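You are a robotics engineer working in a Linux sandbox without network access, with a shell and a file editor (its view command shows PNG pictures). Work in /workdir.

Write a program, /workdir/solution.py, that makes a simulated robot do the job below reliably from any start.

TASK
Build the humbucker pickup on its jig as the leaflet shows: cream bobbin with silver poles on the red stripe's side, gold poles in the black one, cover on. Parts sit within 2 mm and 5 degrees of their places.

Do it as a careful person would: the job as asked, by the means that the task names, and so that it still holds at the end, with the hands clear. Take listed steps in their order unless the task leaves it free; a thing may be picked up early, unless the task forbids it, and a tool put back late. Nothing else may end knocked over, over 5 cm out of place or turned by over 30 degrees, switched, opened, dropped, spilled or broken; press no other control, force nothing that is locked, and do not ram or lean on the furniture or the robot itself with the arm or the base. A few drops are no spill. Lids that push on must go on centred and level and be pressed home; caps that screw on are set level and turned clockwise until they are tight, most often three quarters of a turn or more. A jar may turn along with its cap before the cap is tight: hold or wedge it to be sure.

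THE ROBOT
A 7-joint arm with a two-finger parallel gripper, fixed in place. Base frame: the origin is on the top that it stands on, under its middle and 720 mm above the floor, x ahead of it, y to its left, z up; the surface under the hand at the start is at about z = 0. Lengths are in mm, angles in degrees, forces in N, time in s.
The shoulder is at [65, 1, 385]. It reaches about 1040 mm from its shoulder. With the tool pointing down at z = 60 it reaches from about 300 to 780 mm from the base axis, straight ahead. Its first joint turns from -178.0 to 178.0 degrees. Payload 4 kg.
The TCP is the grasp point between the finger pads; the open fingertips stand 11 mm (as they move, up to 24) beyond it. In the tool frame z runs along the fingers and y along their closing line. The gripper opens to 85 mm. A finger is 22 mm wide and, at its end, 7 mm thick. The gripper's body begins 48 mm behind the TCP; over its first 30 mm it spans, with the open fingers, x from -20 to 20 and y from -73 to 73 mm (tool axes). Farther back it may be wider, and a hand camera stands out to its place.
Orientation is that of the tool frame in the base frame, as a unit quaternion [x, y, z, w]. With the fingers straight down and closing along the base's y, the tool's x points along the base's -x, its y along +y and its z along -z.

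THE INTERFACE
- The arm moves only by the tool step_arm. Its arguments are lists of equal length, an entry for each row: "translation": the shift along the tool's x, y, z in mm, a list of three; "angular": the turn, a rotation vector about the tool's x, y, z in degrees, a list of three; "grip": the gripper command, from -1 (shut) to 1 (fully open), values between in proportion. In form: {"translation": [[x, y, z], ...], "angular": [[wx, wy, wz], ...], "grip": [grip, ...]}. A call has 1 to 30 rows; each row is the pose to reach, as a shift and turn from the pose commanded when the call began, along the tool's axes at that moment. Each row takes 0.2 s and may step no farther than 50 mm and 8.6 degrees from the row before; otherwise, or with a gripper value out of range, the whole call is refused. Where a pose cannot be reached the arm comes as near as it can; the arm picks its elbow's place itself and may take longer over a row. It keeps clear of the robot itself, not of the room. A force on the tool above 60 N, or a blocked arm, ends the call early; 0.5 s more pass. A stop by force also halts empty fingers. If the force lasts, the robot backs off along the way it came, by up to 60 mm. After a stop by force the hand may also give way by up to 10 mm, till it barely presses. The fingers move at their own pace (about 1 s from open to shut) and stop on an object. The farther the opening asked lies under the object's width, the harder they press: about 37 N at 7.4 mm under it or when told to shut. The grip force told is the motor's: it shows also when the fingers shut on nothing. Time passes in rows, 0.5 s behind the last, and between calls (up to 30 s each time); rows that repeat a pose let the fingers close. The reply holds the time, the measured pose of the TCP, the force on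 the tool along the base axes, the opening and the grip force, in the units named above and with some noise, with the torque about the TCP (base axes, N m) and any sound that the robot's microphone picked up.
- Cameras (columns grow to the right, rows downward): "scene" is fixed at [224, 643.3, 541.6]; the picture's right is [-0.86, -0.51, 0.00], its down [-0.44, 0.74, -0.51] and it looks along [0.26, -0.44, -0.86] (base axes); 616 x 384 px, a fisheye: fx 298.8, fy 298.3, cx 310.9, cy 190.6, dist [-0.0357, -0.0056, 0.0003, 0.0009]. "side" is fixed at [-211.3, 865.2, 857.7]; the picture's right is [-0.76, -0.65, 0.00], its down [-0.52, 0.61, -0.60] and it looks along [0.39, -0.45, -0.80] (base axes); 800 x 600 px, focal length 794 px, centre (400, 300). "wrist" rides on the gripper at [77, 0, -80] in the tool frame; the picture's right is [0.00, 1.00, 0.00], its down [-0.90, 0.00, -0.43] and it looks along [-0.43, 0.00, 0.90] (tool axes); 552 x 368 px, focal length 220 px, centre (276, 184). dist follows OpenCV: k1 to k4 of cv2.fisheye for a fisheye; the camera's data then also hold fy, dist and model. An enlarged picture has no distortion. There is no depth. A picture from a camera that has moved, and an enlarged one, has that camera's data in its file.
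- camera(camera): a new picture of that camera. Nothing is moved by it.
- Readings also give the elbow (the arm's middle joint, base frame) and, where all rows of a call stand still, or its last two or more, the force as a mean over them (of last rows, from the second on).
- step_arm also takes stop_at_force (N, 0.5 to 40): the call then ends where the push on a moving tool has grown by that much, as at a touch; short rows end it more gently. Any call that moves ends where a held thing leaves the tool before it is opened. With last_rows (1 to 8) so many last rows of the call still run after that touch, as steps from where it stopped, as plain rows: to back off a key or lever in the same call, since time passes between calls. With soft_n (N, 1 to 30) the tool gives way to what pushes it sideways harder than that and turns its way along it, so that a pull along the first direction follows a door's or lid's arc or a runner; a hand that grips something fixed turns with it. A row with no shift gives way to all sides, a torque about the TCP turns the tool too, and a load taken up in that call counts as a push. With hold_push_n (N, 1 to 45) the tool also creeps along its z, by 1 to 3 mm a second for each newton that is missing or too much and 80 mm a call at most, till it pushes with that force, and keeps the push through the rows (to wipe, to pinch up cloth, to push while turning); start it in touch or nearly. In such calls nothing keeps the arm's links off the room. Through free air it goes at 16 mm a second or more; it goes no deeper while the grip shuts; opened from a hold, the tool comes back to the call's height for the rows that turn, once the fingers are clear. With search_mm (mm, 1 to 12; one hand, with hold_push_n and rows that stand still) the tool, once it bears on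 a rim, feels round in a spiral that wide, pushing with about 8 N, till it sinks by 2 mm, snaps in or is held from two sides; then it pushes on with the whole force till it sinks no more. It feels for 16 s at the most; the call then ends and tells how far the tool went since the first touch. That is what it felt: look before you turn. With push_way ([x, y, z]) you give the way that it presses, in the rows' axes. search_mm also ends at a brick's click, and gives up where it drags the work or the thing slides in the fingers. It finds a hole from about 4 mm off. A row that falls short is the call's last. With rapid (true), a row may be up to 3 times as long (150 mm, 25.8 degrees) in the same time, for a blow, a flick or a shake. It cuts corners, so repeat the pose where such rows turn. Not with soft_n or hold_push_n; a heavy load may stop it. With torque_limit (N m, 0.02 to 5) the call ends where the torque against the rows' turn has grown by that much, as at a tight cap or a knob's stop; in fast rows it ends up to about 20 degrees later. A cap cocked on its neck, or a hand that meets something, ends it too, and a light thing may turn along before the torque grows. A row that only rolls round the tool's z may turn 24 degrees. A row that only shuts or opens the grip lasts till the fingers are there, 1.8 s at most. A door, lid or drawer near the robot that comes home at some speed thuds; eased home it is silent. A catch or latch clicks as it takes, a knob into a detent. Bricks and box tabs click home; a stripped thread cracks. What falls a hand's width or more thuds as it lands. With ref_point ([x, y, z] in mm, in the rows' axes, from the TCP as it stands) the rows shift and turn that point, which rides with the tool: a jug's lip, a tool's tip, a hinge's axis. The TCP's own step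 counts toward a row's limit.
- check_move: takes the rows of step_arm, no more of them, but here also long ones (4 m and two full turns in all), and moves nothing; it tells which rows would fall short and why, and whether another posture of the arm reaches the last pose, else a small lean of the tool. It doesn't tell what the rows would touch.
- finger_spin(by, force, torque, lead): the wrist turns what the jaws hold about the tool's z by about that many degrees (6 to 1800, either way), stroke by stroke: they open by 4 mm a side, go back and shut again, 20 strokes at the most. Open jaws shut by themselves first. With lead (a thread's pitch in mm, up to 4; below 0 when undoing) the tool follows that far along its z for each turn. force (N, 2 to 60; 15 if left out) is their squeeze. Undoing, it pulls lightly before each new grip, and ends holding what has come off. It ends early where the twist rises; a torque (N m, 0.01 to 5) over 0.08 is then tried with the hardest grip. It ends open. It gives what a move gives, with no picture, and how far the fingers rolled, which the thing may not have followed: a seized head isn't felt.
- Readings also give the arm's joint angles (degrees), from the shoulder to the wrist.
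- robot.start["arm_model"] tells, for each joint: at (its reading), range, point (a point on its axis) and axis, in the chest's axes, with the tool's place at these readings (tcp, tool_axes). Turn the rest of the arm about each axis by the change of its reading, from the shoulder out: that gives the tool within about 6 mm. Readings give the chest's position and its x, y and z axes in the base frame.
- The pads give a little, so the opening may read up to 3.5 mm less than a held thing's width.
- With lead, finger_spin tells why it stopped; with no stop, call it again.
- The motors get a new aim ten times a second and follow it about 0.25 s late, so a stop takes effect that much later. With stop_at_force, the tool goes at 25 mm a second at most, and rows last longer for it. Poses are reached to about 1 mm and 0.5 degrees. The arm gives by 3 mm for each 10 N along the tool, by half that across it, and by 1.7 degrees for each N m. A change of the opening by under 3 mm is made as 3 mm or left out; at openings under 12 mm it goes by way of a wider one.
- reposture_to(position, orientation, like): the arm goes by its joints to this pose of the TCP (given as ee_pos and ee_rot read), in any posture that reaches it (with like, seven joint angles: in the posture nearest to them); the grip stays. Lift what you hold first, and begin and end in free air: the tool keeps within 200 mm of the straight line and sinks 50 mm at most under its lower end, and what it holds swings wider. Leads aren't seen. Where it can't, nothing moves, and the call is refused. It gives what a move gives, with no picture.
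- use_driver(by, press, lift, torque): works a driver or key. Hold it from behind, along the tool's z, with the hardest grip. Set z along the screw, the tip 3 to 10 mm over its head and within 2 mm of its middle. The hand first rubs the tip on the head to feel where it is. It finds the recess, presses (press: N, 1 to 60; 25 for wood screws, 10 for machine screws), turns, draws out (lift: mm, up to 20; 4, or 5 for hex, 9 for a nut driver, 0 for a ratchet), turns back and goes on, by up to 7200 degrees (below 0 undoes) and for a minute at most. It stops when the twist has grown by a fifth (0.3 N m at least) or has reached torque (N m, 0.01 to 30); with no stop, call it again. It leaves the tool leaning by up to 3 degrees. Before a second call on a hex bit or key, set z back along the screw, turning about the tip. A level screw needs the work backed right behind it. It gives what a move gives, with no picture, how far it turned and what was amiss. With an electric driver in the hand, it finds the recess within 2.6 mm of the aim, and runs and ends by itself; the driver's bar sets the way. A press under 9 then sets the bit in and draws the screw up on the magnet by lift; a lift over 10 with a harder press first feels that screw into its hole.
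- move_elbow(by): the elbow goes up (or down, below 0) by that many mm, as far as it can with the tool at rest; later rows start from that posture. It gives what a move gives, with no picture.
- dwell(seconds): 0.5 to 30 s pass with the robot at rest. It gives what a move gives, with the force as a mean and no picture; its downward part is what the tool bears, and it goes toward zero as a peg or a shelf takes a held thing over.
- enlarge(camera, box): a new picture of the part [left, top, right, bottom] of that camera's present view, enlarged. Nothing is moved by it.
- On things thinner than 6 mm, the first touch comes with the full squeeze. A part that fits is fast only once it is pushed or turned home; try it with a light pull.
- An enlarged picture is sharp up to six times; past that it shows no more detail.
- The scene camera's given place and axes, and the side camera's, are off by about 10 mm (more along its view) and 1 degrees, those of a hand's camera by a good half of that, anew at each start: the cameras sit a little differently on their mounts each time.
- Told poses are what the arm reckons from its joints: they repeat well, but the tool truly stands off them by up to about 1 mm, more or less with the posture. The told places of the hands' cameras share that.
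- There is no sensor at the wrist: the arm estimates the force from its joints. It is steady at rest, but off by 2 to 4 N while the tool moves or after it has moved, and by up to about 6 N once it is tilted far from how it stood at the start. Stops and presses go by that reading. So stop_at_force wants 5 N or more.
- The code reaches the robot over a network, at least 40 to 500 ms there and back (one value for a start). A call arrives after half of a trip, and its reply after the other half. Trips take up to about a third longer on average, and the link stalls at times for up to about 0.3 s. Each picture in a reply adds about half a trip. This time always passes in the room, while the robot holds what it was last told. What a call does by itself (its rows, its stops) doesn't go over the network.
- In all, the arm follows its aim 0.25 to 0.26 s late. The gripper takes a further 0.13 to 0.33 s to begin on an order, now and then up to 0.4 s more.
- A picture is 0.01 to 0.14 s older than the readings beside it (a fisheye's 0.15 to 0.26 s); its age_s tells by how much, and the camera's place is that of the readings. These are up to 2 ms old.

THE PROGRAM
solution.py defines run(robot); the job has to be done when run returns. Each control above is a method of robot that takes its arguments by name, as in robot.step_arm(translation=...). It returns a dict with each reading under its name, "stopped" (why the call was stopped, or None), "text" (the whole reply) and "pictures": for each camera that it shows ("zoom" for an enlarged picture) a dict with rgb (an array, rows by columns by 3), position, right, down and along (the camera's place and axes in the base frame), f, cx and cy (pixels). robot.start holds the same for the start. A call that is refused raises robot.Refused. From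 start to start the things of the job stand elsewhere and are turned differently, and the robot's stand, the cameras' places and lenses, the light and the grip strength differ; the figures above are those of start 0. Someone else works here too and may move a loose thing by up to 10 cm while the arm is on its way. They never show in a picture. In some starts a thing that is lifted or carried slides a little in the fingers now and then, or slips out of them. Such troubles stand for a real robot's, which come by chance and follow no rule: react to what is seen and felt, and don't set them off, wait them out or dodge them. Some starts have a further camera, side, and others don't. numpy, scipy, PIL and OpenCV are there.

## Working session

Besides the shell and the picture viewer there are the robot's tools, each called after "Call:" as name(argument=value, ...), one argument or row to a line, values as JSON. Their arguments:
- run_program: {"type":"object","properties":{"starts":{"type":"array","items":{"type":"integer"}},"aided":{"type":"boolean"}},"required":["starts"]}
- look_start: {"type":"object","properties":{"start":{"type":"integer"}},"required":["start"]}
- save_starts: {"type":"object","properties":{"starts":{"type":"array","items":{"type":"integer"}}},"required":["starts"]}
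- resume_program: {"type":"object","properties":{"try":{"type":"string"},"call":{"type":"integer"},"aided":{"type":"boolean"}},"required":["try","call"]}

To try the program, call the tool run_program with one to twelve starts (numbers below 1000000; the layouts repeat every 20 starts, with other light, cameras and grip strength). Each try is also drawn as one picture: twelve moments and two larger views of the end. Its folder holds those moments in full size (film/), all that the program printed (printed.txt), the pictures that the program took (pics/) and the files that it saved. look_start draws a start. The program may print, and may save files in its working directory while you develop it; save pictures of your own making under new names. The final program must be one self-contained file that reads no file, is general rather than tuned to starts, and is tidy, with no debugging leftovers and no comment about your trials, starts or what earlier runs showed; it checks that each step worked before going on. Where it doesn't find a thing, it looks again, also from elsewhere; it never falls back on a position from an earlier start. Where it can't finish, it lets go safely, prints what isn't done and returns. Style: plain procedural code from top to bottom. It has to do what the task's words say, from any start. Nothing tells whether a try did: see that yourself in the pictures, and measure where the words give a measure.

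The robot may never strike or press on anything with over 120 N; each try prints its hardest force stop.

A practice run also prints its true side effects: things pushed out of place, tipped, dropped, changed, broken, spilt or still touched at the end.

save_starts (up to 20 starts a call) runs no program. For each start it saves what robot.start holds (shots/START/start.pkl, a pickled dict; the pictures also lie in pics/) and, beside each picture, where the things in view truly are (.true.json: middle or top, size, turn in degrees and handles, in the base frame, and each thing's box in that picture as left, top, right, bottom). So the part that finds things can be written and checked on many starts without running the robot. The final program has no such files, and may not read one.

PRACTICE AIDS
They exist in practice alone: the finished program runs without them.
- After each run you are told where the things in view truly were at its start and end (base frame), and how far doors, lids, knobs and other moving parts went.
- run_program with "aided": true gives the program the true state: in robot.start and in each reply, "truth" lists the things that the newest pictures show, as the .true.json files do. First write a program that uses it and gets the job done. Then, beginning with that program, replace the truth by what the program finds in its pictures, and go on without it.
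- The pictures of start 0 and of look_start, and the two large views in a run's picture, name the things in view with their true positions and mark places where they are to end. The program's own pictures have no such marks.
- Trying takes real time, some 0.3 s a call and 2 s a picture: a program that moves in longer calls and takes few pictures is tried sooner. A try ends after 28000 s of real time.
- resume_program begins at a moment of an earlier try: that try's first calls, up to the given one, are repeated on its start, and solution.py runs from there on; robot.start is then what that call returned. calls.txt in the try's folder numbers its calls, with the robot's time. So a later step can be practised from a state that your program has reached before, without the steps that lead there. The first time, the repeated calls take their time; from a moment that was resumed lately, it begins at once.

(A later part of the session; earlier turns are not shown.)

```bash
cd /workdir && ls && wc -l src/* && cat build.sh
```

```text
build.sh
data.py
dev_common.py
dev_survey.py
lay.py
lib.py
m1.py
m2.py
m3.py
meas.py
mont.py
mv.py
mv2.py
pics
runs
shots
solution.py
src
start0
t1.py
t2.py
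t3.py
t4.py
t5.py
t6.py
t7.py
t8.py
x1.npy
  103 src/1_geometry.py
  111 src/2_outlines.py
  229 src/3_vision.py
  132 src/4_room.py
  228 src/5_motion.py
  135 src/6_station.py
  198 src/7_parts.py
  132 src/8_planning.py
  227 src/9_job.py
 1495 total
#!/bin/bash
# build.sh [dev files...]: solution.py = src/* + dev files; lib.py = src/* alone
cd /workdir; cat src/*.py | python3 -c "import sys;print(sys.stdin.read().rstrip())" > lib.py; cat lib.py "$@" > solution.py; python3 -c "import solution"
```

```bash
cd /workdir && cat src/1_geometry.py src/2_outlines.py src/3_vision.py
```

```text
"""Builds the humbucker pickup on its jig: baseplate, bobbins, silver poles, gold poles, cover.

Lengths are in mm and angles in degrees. A pose is a 4 x 4 matrix in the base frame. A part's
frame lies in the middle of its top face, with x along its length and z up out of that face.
Things are found by fitting their outlines to the edges in the hand camera's pictures.
"""
from functools import lru_cache
from heapq import heapify, heappop, heappush
from itertools import product
from types import SimpleNamespace

import cv2
import numpy as np
from numpy.linalg import inv, norm
from scipy.optimize import least_squares
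from scipy.spatial.transform import Rotation

# ---------------------------------------------------------------- the kit

SIZE = {"plate": (89.0, 45.8, 3.1), "bobbin": (86.4, 21.0, 14.2),
        "pole": (9.5, 9.5, 19.1), "cover": (91.0, 48.3, 16.0)}
HOLES_X = (-28.8, -9.6, 9.6, 28.8)
ROW_Y, PIN_X, EAR_X = 11.15, 39.15, 51.25
BOARD_TOP, RACK_TOP, RACK_FLOOR, JIG_BASE, JIG_TOP = 9.0, 18.0, 13.0, 20.2, 29.3
RACK_AT, RISER_AT, JIG_AT = (-175, -52), (165, -60), (0, -10)
RACK_HOLES = [(RACK_AT[0] + x, RACK_AT[1] + y) for x in (-54, -18, 18, 54) for y in (-21, 21)]
LEAFLET_WIDTH, LEAFLET_HEIGHT, LEAFLET_LEAN = 420, 265, 20

# The leaflet's steps: name, shape, and the place of the top face in the jig's frame (stripe at -y).
STEPS = ([("baseplate", "plate", (0, 0, 32.4)),
          ("cream bobbin", "bobbin", (0, -ROW_Y, 46.6)),
          ("black bobbin", "bobbin", (0, ROW_Y, 46.6))]
         + [("silver pole", "pole", (x, -ROW_Y, 51.5)) for x in HOLES_X]
         + [("gold pole", "pole", (x, ROW_Y, 51.5)) for x in HOLES_X]
         + [("cover", "cover", (0, 0, 48.6))])

# ---------------------------------------------------------------- the robot

SHOULDER = np.array([60.0, 0.0, 385.0])
WRIST_TO_TCP = 310.0
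CAMERA_AT = np.array([77.0, 0.0, -80.0])
FULL_OPENING = 85.0


class Trouble(Exception):
    """A step did not go as planned."""


# ---------------------------------------------------------------- poses

def shift(x=0.0, y=0.0, z=0.0):
    pose = np.eye(4)
    pose[:3, 3] = x, y, z
    return pose


def turn(x=0.0, y=0.0, z=0.0):
    """The pose that turns by this rotation vector."""
    pose = np.eye(4)
    pose[:3, :3] = cv2.Rodrigues(np.radians([x, y, z], dtype=float))[0]
    return pose


def from_vector(vector):
    return shift(*vector[:3]) @ turn(*vector[3:6])


def to_vector(pose):
    return np.r_[pose[:3, 3], Rotation.from_matrix(pose[:3, :3]).as_rotvec(degrees=True)]


def apply(pose, points):
    return np.asarray(points, float) @ pose[:3, :3].T + pose[:3, 3]


def wrap(angle):
    return (angle + 180) % 360 - 180


def yaw_of(pose):
    return np.degrees(np.arctan2(pose[1, 0], pose[0, 0]))


def tilt_of(pose):
    """The angle between the pose's z axis and the vertical, either way up."""
    return np.degrees(np.arccos(min(1.0, abs(pose[2, 2]))))


def middle_of(shape, pose):
    return apply(pose, (0, 0, -SIZE[shape][2] / 2))


def pointing_down(point, yaw):
    return shift(*point) @ turn(z=yaw) @ turn(x=180)


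def align(source, target):
    """The least turn that takes one unit vector to another."""
    axis = np.cross(source, target)
    angle = np.degrees(np.arctan2(norm(axis), np.dot(source, target)))
    return turn(*(axis / max(norm(axis), 1e-9) * angle))


# ---------------------------------------------------------------- outlines
# An outline has a row for each sample of an edge: its point and its direction.

def segment(start, end, count):
    start, end = np.array(start, float), np.array(end, float)
    along = (np.arange(count) + 0.5)[:, None] / count
    return np.c_[start + along * (end - start), np.tile((end - start) / norm(end - start), (count, 1))]


def arc(x, y, z, radius, count, first=0, last=360):
    angle = np.radians(first + (np.arange(count) + 0.5) / count * (last - first))
    cos, sin = np.cos(angle), np.sin(angle)
    return np.c_[x + radius * cos, y + radius * sin, np.full(count, z), -sin, cos, np.zeros(count)]


def rectangle(x, y, z, length, width, corner, spacing):
    a, b = length / 2, width / 2
    sides = [((corner - a, -b), (a - corner, -b)), ((a, corner - b), (a, b - corner)),
             ((a - corner, b), (corner - a, b)), ((-a, b - corner), (-a, corner - b))]
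    return np.vstack([segment((x + p[0], y + p[1], z), (x + q[0], y + q[1], z),
                              max(3, int(norm(np.subtract(p, q)) / spacing))) for p, q in sides])


def stadium(z, radius):
    return np.vstack([segment((-32.7 * s, -radius * s, z), (32.7 * s, -radius * s, z), 16) for s in (1, -1)]
                     + [arc(32.7 * s, 0, z, radius, 12, -90 * s, 180 - 90 * s) for s in (1, -1)])


def faces_eye(rim, eye):
    """How squarely the upright wall under each sample of an anticlockwise rim faces the eye."""
    return (eye[0] - rim[:, 0]) * rim[:, 4] - (eye[1] - rim[:, 1]) * rim[:, 3]


def silhouette(rim, depth, eye):
    """A block's outline against its background: where a wall is in view, it is the wall's foot."""
    rim = rim.copy()
    rim[faces_eye(rim, eye) > 0, 2] -= depth
    return rim


JIG_RIM = rectangle(0, 0, JIG_BASE - 0.3, 150, 90, 4, 5)
JIG_STRIPE = rectangle(0, -37.1, JIG_BASE, 91.0, 9.5, 1, 2.5)
JIG_PLATFORM = rectangle(0, 0, JIG_TOP, 115.5, 29.3, 2, 5)
BOARD_RIM = rectangle(0, 0, BOARD_TOP, 520, 200, 4, 12)
RACK_RIM = rectangle(*RACK_AT, RACK_TOP, 140.3, 75, 5, 6)
PLATE_RIM = np.vstack(
    [segment((-40 * s, -22.9 * s, 0), (40 * s, -22.9 * s, 0), 16) for s in (1, -1)]
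    + [segment((44.5 * s, a * s, 0), (44.5 * s, (a + 12) * s, 0), 5) for s in (1, -1) for a in (-19, 7)]
    + [arc(EAR_X * s, 0, 0, 5.3, 10, -90 * s, 180 - 90 * s) for s in (1, -1)]
    + [segment((x, y, 0), (x - np.sign(y) * 5, y, 0), 3)
       for x, y in ((46, -5.3), (51, 5.3), (-51, -5.3), (-46, 5.3))])
PLATE_HOLES = np.vstack([arc(EAR_X * s, 0, 0, 2.3, 12) for s in (1, -1)])
BOBBIN_FACE = np.vstack([stadium(0, 10.5)] + [arc(PIN_X * s, 0, 0, 1.75, 8) for s in (1, -1)]
                        + [arc(x, 0, 0, 4.9, 16) for x in HOLES_X])
WINDING_FOOT = stadium(-12.6, 9.3)
COVER_RIM = rectangle(0, 0, 0, 91, 48.3, 4, 3.5)
COVER_HOLES = np.vstack([arc(x, y, 0, 5.2, 12) for x in HOLES_X for y in (-ROW_Y, ROW_Y)])
POLE_RADIUS, POLE_FACE, CHAMFER = 4.75, 4.05, 0.75
POLE_RING = arc(0, 0, 0, 1, 24)
POLE_TOP = np.vstack([arc(0, 0, 0, POLE_FACE, 32), arc(0, 0, -CHAMFER, POLE_RADIUS, 32)])


def pole_outline(eye):
    """The edges of a chamfered cylinder that can be seen from the eye."""
    length = SIZE["pole"][2]
    outward = POLE_RING[:, :3]
    edges = []
    for end, up in ((0.0, 1.0), (-length, -1.0)):
        axis = np.array([0, 0, up])
        bevel = (outward + axis) / np.sqrt(2)
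        for radius, z, face in ((POLE_FACE, end, axis), (POLE_RADIUS, end - up * CHAMFER, outward)):
            points = outward * radius + [0, 0, z]
            seen = np.maximum(((eye - points) * bevel).sum(1), ((eye - points) * face).sum(1)) > 0
            edges.append(np.c_[points, POLE_RING[:, 3:]][seen])
    spread = np.degrees(np.arccos(POLE_RADIUS / max(norm(eye[:2]), POLE_RADIUS)))
    return np.vstack(edges + [pole_lines(eye, (-spread, spread), 14)])


def pole_lines(eye, angles, count):
    """Lines along a pole's side, at these angles from where it faces the eye."""
    angles = np.arctan2(eye[1], eye[0]) + np.radians(np.repeat(angles, count))
    lines = np.zeros((len(angles), 6))
    lines[:, 0], lines[:, 1], lines[:, 5] = POLE_RADIUS * np.cos(angles), POLE_RADIUS * np.sin(angles), 1
    lines[:, 2] = np.resize(np.linspace(-1.7, 1.7 - SIZE["pole"][2], count), len(angles))
    return lines


def outline(shape, eye):
    """The edges to look for from this eye, both in the shape's own frame."""
    if shape == "streaks":
        return pole_lines(eye, (-45, -22, 0, 22, 45), 8)
    if shape == "pole top":
        return POLE_TOP
    if shape == "pole":
        return pole_outline(eye)
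    if shape == "bobbin":
        return np.vstack([BOBBIN_FACE, WINDING_FOOT[faces_eye(WINDING_FOOT, eye) > 0.18 * eye[2]]])
    if shape == "plate":
        return np.vstack([silhouette(PLATE_RIM, 2.8, eye), PLATE_HOLES])
    if shape == "cover":
        return np.vstack([silhouette(COVER_RIM, 15.7, eye), COVER_HOLES])
    if shape == "board":
        return np.vstack([BOARD_RIM, silhouette(RACK_RIM, RACK_TOP - BOARD_TOP, eye)])
    base = np.vstack([silhouette(JIG_RIM, JIG_BASE - BOARD_TOP - 0.5, eye), JIG_STRIPE])
    return np.vstack([base, JIG_PLATFORM]) if shape == "bare jig" else base


def transformed(pose, edges):
    return np.c_[apply(pose, edges[:, :3]), edges[:, 3:] @ pose[:3, :3].T]


# ---------------------------------------------------------------- pictures

def make_view(picture, mount=np.eye(4), tool=None, opening=None):
    """A picture with its camera's pose; mount corrects the told pose, tool places the fingers."""
    told = shift(*picture["position"])
    axes = np.array([picture["right"], picture["down"], picture["along"]], float).T
    told[:3, :3] = Rotation.from_matrix(axes).as_matrix()
    rgb = np.asarray(picture["rgb"], np.float32)
    logs = np.log(cv2.GaussianBlur(rgb, (0, 0), 0.8) + 25)
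    mixing = np.array([[0.33, 0.33, 0.33], [0.7, 0, -0.7], [-0.6, 1.2, -0.6]], np.float32)
    return SimpleNamespace(
        rgb=rgb, tones=logs @ mixing.T, told=told, pose=told @ mount, tool=tool, opening=opening,
        focal=np.array([picture["f"], picture.get("fy", picture["f"])]),
        centre=np.array([picture["cx"], picture["cy"]]) - 0.5,
        fisheye=picture["dist"] if picture.get("model") == "fisheye" else None)


def to_pixels(view, points):
    """Where points given in the camera's frame lie in the picture."""
    flat = points[..., :2] / np.maximum(points[..., 2:], 1.0)
    if view.fisheye is not None:
        radius = np.maximum(norm(flat, axis=-1, keepdims=True), 1e-9)
        angle = np.arctan(radius)
        flat = flat / radius * angle * np.polyval([*view.fisheye[::-1], 1], angle ** 2)
    return view.centre + view.focal * flat


def sample(image, pixels, border=cv2.BORDER_REPLICATE):
    grid = np.clip(pixels, -1e4, 1e4).astype(np.float32).reshape(len(pixels), -1, 2)
    values = cv2.remap(image, grid, None, cv2.INTER_LINEAR, borderMode=border)
    return values.reshape(*pixels.shape[:-1], -1)


def tip_reach(opening):
    """How far the fingertips stand beyond the TCP."""
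    return float(np.interp(opening, [10, 21, 46, 65, 85], [24.2, 24.0, 21.5, 17.7, 11.0]))


@lru_cache
def finger_boxes(opening):
    """The fingers and the gripper's body, as pairs of corners in the tool's frame."""
    tip, y = tip_reach(opening), opening / 2
    one = [((-11, y, tip - 38), (11, y + 7, tip)),
           ((-11, y + 7, tip - 38), (11, y + 13, tip - 13)),
           ((-14, y, tip - 62), (14, y + 30, tip - 36))]
    other = [((low[0], -high[1], low[2]), (high[0], -low[1], high[2])) for low, high in one]
    return np.array(one + other + [((-20, -52 - y / 2, -80), (20, 52 + y / 2, -42))], float)


def in_sight(view, points):
    """Which of these points (base frame) lie in the picture and are not hidden by the hand."""
    pixels = to_pixels(view, apply(inv(view.pose), points))
    seen = ((pixels > 3) & (pixels < np.array(view.rgb.shape[1::-1]) - 4)).all(-1)
    if view.tool is not None:
        into = inv(view.tool)
        eye, boxes = apply(into, view.pose[:3, 3]), finger_boxes(view.opening)
        rays = apply(into, points)[..., None, :] - eye + 1e-9
        a, b = (boxes[:, 0] - 0.7 - eye) / rays, (boxes[:, 1] + 0.7 - eye) / rays
        seen &= (np.maximum(np.minimum(a, b).max(-1), 0) > np.minimum(np.maximum(a, b).min(-1), 1)).all(-1)
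    return seen


def colour_at(view, points):
    """The median colour of those of the points that are in sight, or None."""
    points = points[in_sight(view, points)]
    if len(points) < 3:
        return None
    return np.median(sample(view.rgb, to_pixels(view, apply(inv(view.pose), points))), axis=0)


# ---------------------------------------------------------------- fitting an outline

def visible_edges(view, shape, pose, hidden=None):
    """The shape's edges that this view can show, in the shape's frame, and their share of all."""
    eye = apply(inv(pose), view.pose[:3, 3])
    edges = outline(shape, eye)
    rays = edges[:, :3] - eye
    endwise = np.abs((rays * edges[:, 3:]).sum(1)) / norm(rays, axis=1) > 0.97
    points = apply(pose, edges[:, :3])
    keep = in_sight(view, points) & ~endwise
    if hidden is not None:
        keep &= ~hidden(view.pose[:3, 3], points)
    return edges[keep], keep.mean()


def edge_profiles(view, edges, offsets):
    """The picture's contrast across and along each edge (camera frame) at these offsets in pixels."""
    pixels = to_pixels(view, edges[:, :3])
    along = to_pixels(view, edges[:, :3] + 0.01 * edges[:, 3:]) - pixels
    along /= np.maximum(norm(along, axis=1, keepdims=True), 1e-9)
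    across = along[:, ::-1] * [1, -1]
    grid = pixels[:, None] + offsets[:, None] * across[:, None]

    def tones(sideways, lengthways):
        return sample(view.tones, grid + (sideways * across + lengthways * along)[:, None])

    a, b, c, d = tones(0.8, 1), tones(0.8, -1), tones(-0.8, 1), tones(-0.8, -1)
    return pixels, across, norm(a + b - c - d, axis=2) / 2, 0.8 * norm(a + c - b - d, axis=2) / 2


def nearest_edges(view, edges, reach):
    """For each edge sample: the likeliest picture edge within reach, its normal and a weight."""
    span = max(1.5, reach * view.focal[0] / np.median(edges[:, 2]))
    offsets = np.linspace(-span, span, 2 * int(min(np.ceil(span * 1.5), 20)) + 1)
    pixels, across, crosswise, lengthwise = edge_profiles(view, edges, offsets)
    contrast = np.maximum(crosswise - lengthwise, 0)
    before, here, after = contrast[:, :-2], contrast[:, 1:-1], contrast[:, 2:]
    merit = np.sqrt(here) * (here >= before) * (here >= after) * np.exp(-(offsets[1:-1] / span) ** 2)
    best = np.arange(len(edges)), merit.argmax(1)
    bend = np.minimum(before[best] - 2 * here[best] + after[best], -1e-6)
    fraction = np.clip((before[best] - after[best]) / (2 * bend), -0.5, 0.5)
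    found = offsets[1:-1][best[1]] + fraction * (offsets[1] - offsets[0])
    weight = here[best] ** 2 / (here[best] ** 2 + 0.03 ** 2) * (merit[best] > 0)
    return pixels + found[:, None] * across, across, weight


def support(shape, pose, views, hidden=None):
    """How well the pictures bear out the outline, in all its directions: 0 for chance, 1 at best."""
    scores = []
    for view in views:
        edges, share = visible_edges(view, shape, pose, hidden)
        if share < 0.35:
            continue
        edges = transformed(inv(view.pose) @ pose, edges)
        slack = max(0.7, 0.25 * view.focal[0] / np.median(edges[:, 2]))
        _, across, *contrasts = edge_profiles(view, edges, np.array([-slack, 0, slack]))
        crosswise, lengthwise = np.square(contrasts).mean(2)
        agreement = (crosswise - lengthwise) / (crosswise + lengthwise + 0.04 ** 2)
        alike = np.abs(across @ across.T) > 0.8
        scores.append((agreement.mean() + (alike @ agreement / np.maximum(alike.sum(1), 1)).min()) / 2)
    return float(np.mean(scores)) if scores else 0.0


def fit(shape, guess, views, spread, reaches, frame=None, hidden=None):
    """The pose near this guess that lays the shape's outline on the pictures' edges, and its support.

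    spread holds the expected shifts along and turns about the axes of frame (the guess's own);
    reaches tells, round by round, how far from the outline an edge is looked for."""
    frame = guess if frame is None else frame
    local = inv(frame) @ guess
    steps = np.diag(spread)[np.array(spread) > 0]
    change = np.zeros(len(steps))
    for reach in reaches:
        poses = np.array([frame @ from_vector(nudged @ steps) @ local
                          for nudged in [change, *(change + 0.01 * np.eye(len(steps)))]])
        errors, slopes, weights = [], [], []
        for view in views:
            edges, _ = visible_edges(view, shape, poses[0], hidden)
            if len(edges) < 8:
                continue
            seen_at = inv(view.pose) @ poses
            targets, across, weight = nearest_edges(view, transformed(seen_at[0], edges), reach)
            points = edges[:, :3] @ seen_at[:, :3, :3].transpose(0, 2, 1) + seen_at[:, None, :3, 3]
            misses = ((to_pixels(view, points) - targets) * across).sum(2) * points[0, :, 2] / view.focal[0]
            errors.append(misses[0])
            slopes.append((misses[1:] - misses[0]).T / 0.01)
            weights.append(weight)
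        if not errors:
            break
        errors, slopes, weights = np.concatenate(errors), np.vstack(slopes), np.concatenate(weights)
        step = np.zeros(len(steps))
        for width in (reach, 0.7 * reach, 0.5 * reach, 0.5 * reach):
            trust = weights / (1 + ((errors + slopes @ step) / width) ** 2) ** 2 / (0.3 + 0.5 * reach) ** 2
            step = -np.linalg.solve(slopes.T @ (trust[:, None] * slopes) + np.eye(len(steps)),
                                    slopes.T @ (trust * errors) + change)
        change = change + step
    pose = frame @ from_vector(change @ steps) @ local
    return pose, support(shape, pose, views, hidden)


# ---------------------------------------------------------------- searching a plane

def plan_grid(frame, half_size, step, z):
    """A level grid of points (base frame) round the origin of frame."""
    x, y = (np.arange(-int(half / step), int(half / step) + 1) * step for half in half_size)
    grid = apply(frame, np.stack([*np.meshgrid(x, y), np.zeros((len(y), len(x)))], axis=-1))
    grid[..., 2] = z
    return grid


def plan_view(view, image, grid):
    """The image as it would look from above if all of it lay at the grid's height."""
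    local = apply(inv(view.pose), grid)
    ratio = norm(grid[0, 1] - grid[0, 0]) * view.focal[0] / max(np.median(local[..., 2]), 50)
    if ratio > 1.3:
        image = cv2.GaussianBlur(image, (0, 0), 0.4 * ratio)
    seen = cv2.resize(in_sight(view, grid[::4, ::4]).astype(np.float32), grid.shape[1::-1]) > 0.99
    return sample(image, to_pixels(view, local)), seen


def edge_field(view, grid):
    """Edge strength times the doubled direction of the gradient, as complex numbers on the grid."""
    tones, seen = plan_view(view, view.tones, grid)
    slope = (cv2.Sobel(tones, cv2.CV_32F, 1, 0) + 1j * cv2.Sobel(tones, cv2.CV_32F, 0, 1)) / 4
    field = (slope ** 2).sum(2)
    return field / (np.abs(field) + 0.06 ** 2) * seen, seen


def softened(field, sigma):
    return cv2.GaussianBlur(field.real, (0, 0), sigma) + 1j * cv2.GaussianBlur(field.imag, (0, 0), sigma)


def match(field, edges, step, yaws):
    """For each grid point, the best agreement of the outline with the field, and the yaw for it."""
    radius = int(norm(edges[:, :2], axis=1).max() / step) + 2
    size = [cv2.getOptimalDFTSize(n + radius) for n in np.maximum(field.shape, radius + 2)]
    spectrum = np.fft.fft2(field.astype(np.complex64), size)
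    best, best_yaw = np.full(field.shape, -1.0), np.zeros(field.shape)
    for yaw in yaws:
        turned = transformed(turn(z=yaw), edges)
        cells = np.round(-turned[:, :2] / step).astype(int)
        kernel = np.zeros(size, np.complex64)
        np.add.at(kernel, (cells[:, 1], cells[:, 0]), -(turned[:, 3] - 1j * turned[:, 4]) ** 2 / len(edges))
        score = np.fft.ifft2(spectrum * np.fft.fft2(kernel)).real[:field.shape[0], :field.shape[1]]
        best_yaw[score > best] = yaw
        best = np.maximum(best, score)
    return best, best_yaw


def peaks(score, spacing, least, most):
    """The highest grid points, at least spacing cells apart."""
    score, found = score.astype(np.float32), []
    while len(found) < most and score.max() > least:
        row, column = np.unravel_index(score.argmax(), score.shape)
        found.append((row, column))
        cv2.circle(score, (int(column), int(row)), int(spacing), -1, -1)
    return found
```

```bash
cd /workdir && cat src/4_room.py src/5_motion.py src/6_station.py
```

```text
# ---------------------------------------------------------------- what stands in the hand's way

def block(top, size, rounding=0.0):
    """An obstacle: the pose of its top face, its size, and the radius of its upright edges."""
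    middle, half = top @ shift(z=-size[2] / 2), np.array(size) / 2
    return SimpleNamespace(into=inv(middle), half=half, rounding=rounding,
                           top=middle[2, 3] + np.abs(middle[2, :3]) @ half)


def part_blocks(shape, pose):
    blocks = [block(pose, SIZE[shape], {"pole": POLE_RADIUS, "bobbin": 10.5}.get(shape, 2.0))]
    if shape == "plate":
        blocks.append(block(pose, (113, 10.6, 3.1), 5))
        blocks += [block(pose @ shift(x, y, 10), (3, 3, 10), 1.5)
                   for x in (-PIN_X, PIN_X) for y in (-ROW_Y, ROW_Y)]
    return blocks


def fixtures(cell):
    """The table, the board with its rack and riser, the jig and the leaflet."""
    blocks = [block(np.eye(4), (4000, 4000, 100))]
    if cell.board is not None:
        blocks += [block(cell.board @ shift(z=BOARD_TOP), (520, 200, BOARD_TOP)),
                   block(cell.board @ shift(*RACK_AT, RACK_TOP), (140.3, 75, 9)),
                   block(cell.board @ shift(*RISER_AT, RACK_TOP), (70, 26, 9)),
                   block(cell.jig @ shift(z=JIG_BASE), (150, 90, JIG_BASE - BOARD_TOP)),
                   block(cell.jig @ shift(z=JIG_TOP), (115.5, 29.3, JIG_TOP - JIG_BASE))]
        blocks += [block(cell.jig @ shift(x, 0, 38), (4, 4, 9), 2) for x in (-EAR_X, EAR_X)]
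    if cell.leaflet is not None:
        slant = LEAFLET_HEIGHT / np.cos(np.radians(LEAFLET_LEAN))
        face = cell.leaflet @ turn(x=90 - LEAFLET_LEAN) @ shift(0, slant / 2, 4)
        blocks.append(block(face, (LEAFLET_WIDTH + 16, slant + 10, 90)))
    return blocks


def obstacles(cell, without=None):
    parts = [part for part in cell.loose + cell.built if part is not without]
    return fixtures(cell) + [b for part in parts for b in part_blocks(part.shape, part.pose)]


def distances(blocks, points):
    """How far each point is from the nearest block; negative inside one."""
    nearest = np.full(points.shape[:-1], np.inf)
    for b in blocks:
        over = np.abs(apply(b.into, points)) - b.half
        x, y = over[..., 0] + b.rounding, over[..., 1] + b.rounding
        side = np.hypot(np.maximum(x, 0), np.maximum(y, 0)) + np.minimum(np.maximum(x, y), 0) - b.rounding
        gap = np.hypot(np.maximum(side, 0), np.maximum(over[..., 2], 0))
        nearest = np.minimum(nearest, gap + np.minimum(np.maximum(side, over[..., 2]), 0))
    return nearest


def box_points(low, high, spacing):
    axes = [np.linspace(a, b, int(np.ceil((b - a) / spacing)) + 1) for a, b in zip(low, high)]
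    points = np.stack(np.meshgrid(*axes), axis=-1).reshape(-1, 3)
    return points[(np.isclose(points, low) | np.isclose(points, high)).any(1)]


@lru_cache
def hand_balls(opening, spacing=4.0):
    """The hand as balls in the tool's frame: rows of centre and radius."""
    groups = []
    for index, (low, high) in enumerate(finger_boxes(opening)):
        pad = index in (0, 3)
        groups.append((box_points(low, high, spacing if pad else 2.5 * spacing), 0 if pad else 2))
    camera = apply(shift(*CAMERA_AT) @ turn(y=-25.5), box_points((-13, -13, -26), (13, 13, 0), 13))
    groups += [(camera, 8), (box_points((40, -46, -170), (78, 46, -118), 24), 10),
               (box_points((-58, -18, -145), (-40, 18, -105), 24), 10),
               (np.array([(0, 0, z) for z in range(-330, -100, 20)]), 56)]
    return np.vstack([np.c_[points, np.full(len(points), radius)] for points, radius in groups])


def load_balls(shape, in_hand, spacing=10.0):
    length, width, height = SIZE[shape]
    length = 113 if shape == "plate" else length
    points = box_points((-length / 2, -width / 2, -height), (length / 2, width / 2, 0), spacing)
    return np.c_[apply(in_hand, points), np.zeros(len(points))]


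def clearance(blocks, balls, poses):
    """The least gap between the balls and the blocks over these tool poses, up to 30 mm."""
    poses = np.asarray(poses).reshape(-1, 4, 4)
    points = (balls[:, :3] @ poses[:, :3, :3].transpose(0, 2, 1) + poses[:, None, :3, 3]).reshape(-1, 3)
    radii = np.tile(balls[:, 3], len(poses))
    soles, least = points[:, 2] - radii, 30.0
    for b in blocks:
        near = soles < b.top + least
        if near.any():
            least = min(least, (distances([b], points[near]) - radii[near]).min())
    return float(least)


def hidden_by(parts):
    """A test for the points that these parts hide from an eye."""
    blocks = [b for part in parts for b in part_blocks(part.shape, part.pose)[:2]]

    def hidden(eye, points):
        rays = (eye - points) / norm(eye - points, axis=1, keepdims=True)
        return distances(blocks, points[:, None] + np.arange(2, 80, 2.5)[:, None] * rays[:, None]).min(1) < 0.5

    return hidden


def floor_height(cell, points):
    """The height of the fixed surface under each of these points."""
    on_board, on_jig = apply(inv(cell.board), points)[..., :2], apply(inv(cell.jig), points)[..., :2]
    height = np.zeros(points.shape[:-1])
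    for place, half, top in ((on_board, (260, 100), BOARD_TOP), (on_board - RACK_AT, (70, 37.5), RACK_TOP),
                             (on_board - RISER_AT, (35, 13), RACK_TOP), (on_jig, (75, 45), JIG_BASE),
                             (on_jig, (57.7, 14.6), JIG_TOP)):
        height[(np.abs(place) < half).all(-1)] = top
    for hole in RACK_HOLES:
        height[norm(on_board - hole, axis=-1) < 3] = RACK_FLOOR
    return height


def covered_height(cell, points):
    """The height of the top of the baseplate, bobbin or cover over each point; 0 where there is none."""
    height = np.zeros(points.shape[:-1])
    for part in cell.loose + cell.built:
        if part.shape != "pole":
            plan = shift(*middle_of(part.shape, part.pose)) @ turn(z=yaw_of(part.pose))
            inside = (np.abs(apply(inv(plan), points)[..., :2]) < np.array(SIZE[part.shape][:2]) / 2).all(-1)
            height[inside] = np.maximum(height[inside], round(part.pose[2, 3]))
    return height


def behind_leaflet(cell, points):
    local = apply(inv(cell.leaflet), points)
    return (local[..., 1] > -3) & (np.abs(local[..., 0]) < LEAFLET_WIDTH / 2 + 10)


# ---------------------------------------------------------------- moving

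def note(cell, reply):
    """Keeps the readings of a reply."""
    cell.tool = shift(*reply["ee_pos"])
    cell.tool[:3, :3] = Rotation.from_quat(reply["ee_rot"]).as_matrix()
    cell.reading = reply
    return reply


def as_rows(cell, poses):
    rows = np.array([to_vector(inv(cell.aim) @ pose) for pose in poses])
    for before, row in zip(rows, rows[1:]):
        if norm(row[3:] - before[3:]) > 180:
            row[3:] *= 1 - 360 / max(norm(row[3:]), 1e-6)
    return dict(translation=rows[:, :3].tolist(), angular=rows[:, 3:].tolist(),
                grip=[2 * cell.opening / FULL_OPENING - 1] * len(rows))


def send(cell, poses, **options):
    """Runs the poses as rows and tells why they were stopped, if they were.

    Rows count from the commanded pose, which is not told: it is carried along and averaged with
    the readings, which scatter round it."""
    for first in range(0, len(poses), 20):
        chunk = poses[first:first + 20]
        reply = note(cell, cell.robot.step_arm(**as_rows(cell, chunk), **options))
        miss = to_vector(inv(chunk[-1]) @ cell.tool)
        if reply["stopped"] or "hold_push_n" in options:
            cell.aim, cell.readings = cell.tool, 1
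            return reply["stopped"]
        cell.readings += 1
        unloaded = norm(reply["force"]) < 7 and norm(miss[:3]) < 2
        cell.aim = chunk[-1] @ from_vector(miss * max(0.15, 1 / cell.readings) * unloaded)
    return None


def line_to(start, goal, step, swing=6.0):
    change = to_vector(inv(start) @ goal)
    count = int(np.ceil(max(norm(change[:3]) / step, norm(change[3:]) / swing, 1e-6)))
    return [start @ from_vector(change * (k + 1) / count) for k in range(count)]


def glide(cell, goal, step=12.0, **options):
    """Goes straight to a pose near by."""
    return send(cell, line_to(cell.aim, goal, step) + [goal], **options)


def set_opening(cell, opening):
    cell.opening = float(np.clip(opening, 0, FULL_OPENING))
    if abs(cell.reading["grip_width"] - cell.opening) > 1:
        send(cell, [cell.aim] * 4)


def rise(cell, height):
    """Backs straight up until the TCP is at least this high."""
    if cell.aim[2, 3] < height:
        glide(cell, shift(z=height - cell.aim[2, 3]) @ cell.aim, 25)


def to_polar(pose):
    """Radius, bearing and height of the TCP, the tool's lean, and its yaw from straight outward."""
    x, y, z = pose[:3, 3] - [*SHOULDER[:2], 0]
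    bearing = np.degrees(np.arctan2(y, x))
    local = turn(z=-bearing) @ pose
    lean = align(np.array([0.0, 0.0, -1.0]), local[:3, 2])
    return np.r_[np.hypot(x, y), bearing, z, to_vector(lean)[3:5], yaw_of(inv(lean) @ local)]


def from_polar(polar):
    radius, bearing, z, lean_x, lean_y, yaw = polar
    return (shift(*SHOULDER[:2]) @ turn(z=bearing) @ shift(radius, 0, z) @ turn(lean_x, lean_y)
            @ pointing_down((0, 0, 0), yaw))


def strain(pose, slack=0.0):
    """How awkward the pose is for the arm: 0 when easy, infinite when out of reach."""
    stretch = norm(apply(pose, (0, 0, -WRIST_TO_TCP)) - SHOULDER)
    _, _, _, lean_x, lean_y, yaw = to_polar(pose)
    if not 262 - slack < stretch < 716 + slack or abs(yaw) > 155 + slack:
        return np.inf
    return (max(0, 290 - stretch, stretch - 690) / 30 + max(0, abs(yaw) + abs(lean_x) / 2 - 90) / 30
            + max(0, -lean_y - 30) * max(0, stretch - 600) / 3000)


def sweep(start, goal, step):
    """The poses on a way round the shoulder, on which the wrist never passes its stop."""
    a, b = to_polar(start), to_polar(goal)
    change = b - a
    length = norm([change[0], np.radians(change[1]) * max(a[0], b[0]), change[2]])
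    swing = norm(change[3:5]) + abs(change[5]) + abs(change[1])
    count = int(np.ceil(max(length / step, swing / 7.5, 1e-6)))
    return [from_polar(a + change * (k + 1) / count) for k in range(count)]


def route(cell, goal):
    """The lowest free way to the goal, as rows; None if there is none."""
    start, blocks = cell.aim, obstacles(cell)
    balls = hand_balls(round(cell.reading["grip_width"]), 8)
    if cell.held:
        balls = np.vstack([balls, load_balls(cell.held.shape, cell.held.in_hand)])
    needed = min(9.0, clearance(blocks, balls, [start, goal]) - 0.7)
    step = 22 if cell.held else 40
    front = np.zeros(3) if cell.board is None else -cell.board[:3, 1]
    lowest = min(start[2, 3], goal[2, 3])
    for rise, pull in product((None, 0, 15, 30, 50, 80, 130, 220), (0, 60, 130)):
        if rise is None and (pull or cell.held):
            continue
        stops = [start, goal]
        if rise is not None:
            level = max(start[2, 3], goal[2, 3], lowest + rise)
            raised = [shift(z=level - end[2, 3]) @ end for end in stops]
            stops = [start, raised[0], *[shift(*front * pull) @ end for end in raised], raised[1], goal]
        legs = [(a, b) for a, b in zip(stops, stops[1:]) if not np.allclose(a, b, atol=1e-3)]
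        checked = [goal] + [pose for a, b in legs for pose in sweep(a, b, 12)]
        if all(strain(pose, 12) < np.inf or norm(pose - start) < 60 for pose in checked) \
                and clearance(blocks, balls, checked) > needed:
            return [pose for a, b in legs for pose in sweep(a, b, step) + [b]] or [goal]
    return None


def arm_can(cell, poses):
    """Asks the robot whether it gets through these poses."""
    stride = int(np.ceil(len(poses) / 28))
    return "fall short" not in cell.robot.check_move(**as_rows(cell, poses[::-stride][::-1]))["text"]


def raise_elbow(cell):
    """Brings an elbow that has swung aside back over the arm, where it leaves the wrist most room."""
    arm = apply(cell.tool, (0, 0, -WRIST_TO_TCP)) - SHOULDER
    elbow = np.array(cell.reading["elbow"]) - SHOULDER
    side = np.cross(arm, (0, 0, 1))
    if abs(elbow @ side) > 0.5 * norm(np.cross(arm, elbow)) * norm(side) / norm(arm):
        note(cell, cell.robot.move_elbow(by=150))
        cell.aim, cell.readings = cell.tool, 1


def travel(cell, plans):
    """Goes to the stop of the first plan that the arm can follow to its goal, and returns that plan."""
    raise_elbow(cell)
    for _, plan in zip(range(25), plans):
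        rows = route(cell, plan.stop)
        if rows is not None and arm_can(cell, rows + [plan.goal]):
            stopped = send(cell, rows + [plan.stop])
            if stopped:
                raise Trouble(f"a move was stopped: {stopped}")
            return plan
    raise Trouble("no free way was found")


def cheapest(plans, surcharge):
    """The plans in the order of their cost plus a surcharge, which is worked out only where needed."""
    queue = [(plan.cost, index, False) for index, plan in enumerate(plans)]
    heapify(queue)
    while queue and queue[0][0] < np.inf:
        cost, index, complete = heappop(queue)
        if complete:
            yield plans[index]
        else:
            heappush(queue, (cost + surcharge(plans[index]), index, True))


# ---------------------------------------------------------------- looking

def hand_camera(cell, tool):
    """A stand-in for the view that the hand's camera has at this tool pose."""
    return SimpleNamespace(**{**vars(cell.lens), "pose": tool @ TOLD_MOUNT @ cell.mount,
                              "tool": tool, "opening": cell.reading["grip_width"]})


TOLD_MOUNT = shift(*CAMERA_AT) @ turn(y=-25.47) @ turn(z=90)


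def snap(cell, corners):
    """A picture from the hand's camera, enlarged so that these points fill it."""
    camera = hand_camera(cell, cell.tool)
    size = np.array(camera.rgb.shape[1::-1], float)
    pixels = np.clip(to_pixels(camera, apply(inv(camera.pose), corners)) + 0.5, 0, size)
    half = size / 2 * np.clip((np.ptp(pixels, axis=0) / size).max(), 1 / 6, 1)
    middle = np.clip((pixels.min(0) + pixels.max(0)) / 2, half, size - half)
    box = np.r_[middle - half, middle + half].round(1).tolist()
    view = make_view(cell.robot.enlarge(camera="wrist", box=box)["pictures"]["zoom"], cell.mount,
                     opening=cell.reading["grip_width"])
    view.tool = view.told @ inv(TOLD_MOUNT)
    return view


def corners_of(frame, half_size):
    return apply(frame, [(x * half_size[0], y * half_size[1], 0) for x in (-1, 1) for y in (-1, 1)])


def viewpoints(cell, corners, offset, yaws):
    """Plans for tool poses, easiest first, that show the corners from about this offset to their middle."""
    middle = corners.mean(0)
    outward = np.r_[middle[:2] - SHOULDER[:2], 0]
    outward /= norm(outward)
    plans = []
    for (rank, yaw), lean, move, farther in product(enumerate(yaws), (0, -12, 12, -24, 24),
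                                                    (0, -0.2, 0.2, -0.4, 0.4), (1, 1.3, 1.7)):
        facing = turn(*np.cross(outward, (0, 0, 1)) * lean) @ pointing_down((0, 0, 0), yaw)
        back = turn(z=yaw)[:3, 0] * 0.18 * offset[2]
        tool = shift(*middle + (offset + back + outward * move * offset[2]) * farther) @ facing @ shift(*-CAMERA_AT)
        cost = strain(tool) + rank * 0.3 + abs(lean) / 15 + abs(move) * 4 + (farther - 1) * 4
        plans.append(SimpleNamespace(cost=cost, stop=tool, goal=tool))
    blocks, balls = obstacles(cell), hand_balls(cell.opening, 8)

    def surcharge(plan):
        usable = in_sight(hand_camera(cell, plan.stop), corners).all() and clearance(blocks, balls, plan.stop) > 12
        return 0 if usable else np.inf

    return cheapest(plans, surcharge)


def look(cell, frame, half_size, offset, yaws):
    corners = corners_of(frame, half_size)
    travel(cell, viewpoints(cell, corners, np.array(offset, float), yaws))
    return snap(cell, corners)


def look_twice(cell, frame, half_size, height, slant=0.35):
    """Two views of a level patch, from over either end of it."""
    yaw = yaw_of(frame)
    yaws = sorted((yaw - 90, yaw + 90), key=lambda option: abs(wrap(option - yaw_of(cell.aim))))
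    sides = sorted((-slant, slant), key=lambda side: norm(apply(frame, (side * height, 0, 0)) - cell.aim[:3, 3]))
    return [look(cell, frame, half_size, frame[:3, 0] * side * height + (0, 0, height), yaws + [yaw, yaw + 180])
            for side in sides]


# ---------------------------------------------------------------- the jig, the board, the leaflet

STRIPE_POINTS = segment((-35, -37.1, JIG_BASE), (35, -37.1, JIG_BASE), 9)[:, :3]


def redness(view, jig):
    colour = colour_at(view, apply(jig, STRIPE_POINTS))
    return 0.0 if colour is None else (colour[0] - 2 * colour[1] + colour[2]) / (colour.sum() + 20)


def jig_candidates(view, frame, half_size, step):
    """Scores and poses of jig-like rectangles with a red stripe, the best first."""
    grid = plan_grid(frame, half_size, step, JIG_BASE)
    field = softened(edge_field(view, grid)[0], 0.8)
    score, yaws = match(field, np.vstack([JIG_RIM, JIG_STRIPE[::2], JIG_PLATFORM]), step, range(0, 360, 4))
    found = []
    for index in peaks(score, 8 / step, 0.15, 15):
        jig = shift(*grid[index][:2]) @ turn(z=yaw_of(frame) + yaws[index])
        red = max(redness(view, jig @ shift(y=y)) for y in (-4, 0, 4))
        if red > 0.15:
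            found.append((score[index] + min(red, 0.35), jig))
    return sorted(found, key=lambda candidate: -candidate[0])


def jig_guesses(cell):
    """Where the jig may be: from the first pictures, then from the hand's camera all round."""
    found = [candidate for picture in cell.robot.start["pictures"].values()
             for candidate in jig_candidates(make_view(picture), shift(250), (550, 750), 2.5)[:2]]
    for _, jig in sorted(found, key=lambda candidate: -candidate[0])[:3]:
        yield jig
    bearing = to_polar(cell.aim)[1]
    for target in sorted(range(-120, 121, 40), key=lambda option: abs(option - bearing)):
        try:
            stop = from_polar((420, target, 340, 0, 0, 0))
            travel(cell, [SimpleNamespace(stop=stop, goal=stop)])
        except Trouble:
            continue
        frame = shift(*cell.aim[:2, 3]) @ turn(z=target)
        view = snap(cell, corners_of(frame, (250, 400)))
        for _, jig in jig_candidates(view, frame, (330, 450), 2.0)[:1]:
            yield jig


def find_leaflet(view, board):
    """The pose of the middle of the leaflet's front foot: the edge where wood turns to paper."""
    paper = np.log(view.rgb[..., 2] + 25)
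    best = 0.0, board @ shift(0, 140)
    for yaw in np.arange(-20, 20.1, 0.5):
        frame = board @ shift(0, 180) @ turn(z=yaw)
        grid = plan_grid(frame, (400, 70), 2.0, 0.0)
        plan, seen = plan_view(view, paper, grid)
        step = np.clip(plan[3:, :, 0] - plan[:-3, :, 0], 0, 0.4) * seen[3:] * seen[:-3]
        score = cv2.blur(step, (LEAFLET_WIDTH // 2, 2), borderType=cv2.BORDER_CONSTANT)
        row, column = np.unravel_index(score.argmax(), score.shape)
        if score[row, column] > max(best[0], 0.15):
            best = score[row, column], shift(*grid[row + 1, column]) @ turn(z=yaw_of(frame))
    return best[1]


def jig_in_view(view, guess):
    """The jig's pose in the frame of a camera whose own place is known only roughly."""
    results = []
    for _, jig in jig_candidates(view, guess, (115, 90), 1.2)[:2]:
        ray = apply(jig, (0, 0, JIG_BASE)) - view.pose[:3, 3]
        results += [fit("bare jig", shift(*ray / norm(ray) * depth) @ jig, [view], (6, 6, 10, 1.5, 1.5, 3),
                        (7, 5, 3, 2, 1.5, 1)) for depth in (0, -10, 10)]
    jig, quality = max(results, key=lambda result: result[1], default=(guess, 0))
    if quality < 0.5:
        raise Trouble("the jig is not clear in a picture")
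    return inv(view.pose) @ jig


def calibrate(cell, views):
    """Finds the camera's true seat on the hand, and the jig, from views all round the jig."""
    corners = corners_of(shift(z=JIG_BASE), (75, 45))
    rays = [apply(jig_in_view(view, cell.jig), corners) for view in views]

    def poses(change):
        return cell.mount @ from_vector(change), cell.jig @ shift(*change[6:8]) @ turn(z=change[8])

    def misses(change):
        mount, jig = poses(change)
        seen = [apply(inv(view.told @ mount) @ jig, corners) for view in views]
        off = [(a / a[:, 2:] - b / b[:, 2:])[:, :2] * b[:, 2:] for a, b in zip(seen, rays)]
        return np.r_[np.ravel(off), change[:6] / (6, 6, 8, 0.6, 0.6, 0.6)]

    result = least_squares(misses, np.zeros(9))
    if np.abs(result.fun[:-6]).max() > 3.5:
        raise Trouble("the views of the jig do not agree")
    cell.mount, cell.jig = poses(result.x)
    for view in views:
        view.pose = view.told @ cell.mount


def find_station(cell):
    """Finds the jig, the board and the leaflet, and calibrates the hand's camera on the jig."""
    set_opening(cell, FULL_OPENING)
    rise(cell, 320)
    for guess in jig_guesses(cell):
        try:
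            yaw = yaw_of(guess)
            overview = look(cell, guess @ shift(0, 45), (300, 165), guess[:3, 1] * 10 + (0, 0, 400),
                            (yaw - 90, yaw + 90))
            seen = jig_candidates(overview, guess, (150, 120), 1.5)
            if not seen or seen[0][0] < 0.6:
                continue
            cell.jig = seen[0][1]
            cell.board = cell.jig @ shift(*np.negative(JIG_AT))
            cell.leaflet = find_leaflet(overview, cell.board)
            bearing = to_polar(cell.jig)[1]
            side = np.sign(to_polar(cell.aim)[5])
            views = [look(cell, cell.jig @ shift(z=JIG_BASE), (90, 60), (0, 0, 185),
                          [bearing + side * (yaw + more) for more in (0, -20, 20)]) for yaw in (120, 40, -40, -120)]
            views += look_twice(cell, cell.jig @ shift(z=JIG_BASE), (90, 60), 240, 0.7)
            calibrate(cell, views + [overview])
            cell.board = fit("board", cell.jig @ shift(*np.negative(JIG_AT)), [overview],
                             (10, 10, 0, 0, 0, 3), (8, 5, 3, 2, 1.5))[0]
            cell.leaflet = find_leaflet(overview, cell.board)
            return
        except Trouble:
            cell.jig = cell.board = cell.leaflet = None
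            rise(cell, 320)
    raise Trouble("the jig was not found")


def new_cell(robot):
    """All that is known of the workplace."""
    cell = SimpleNamespace(robot=robot, opening=FULL_OPENING, readings=1, mount=np.eye(4),
                           lens=make_view(robot.start["pictures"]["wrist"]),
                           jig=None, board=None, leaflet=None, loose=[], built=[], held=None, surveys=0)
    note(cell, robot.start)
    cell.aim = cell.tool
    return cell
```

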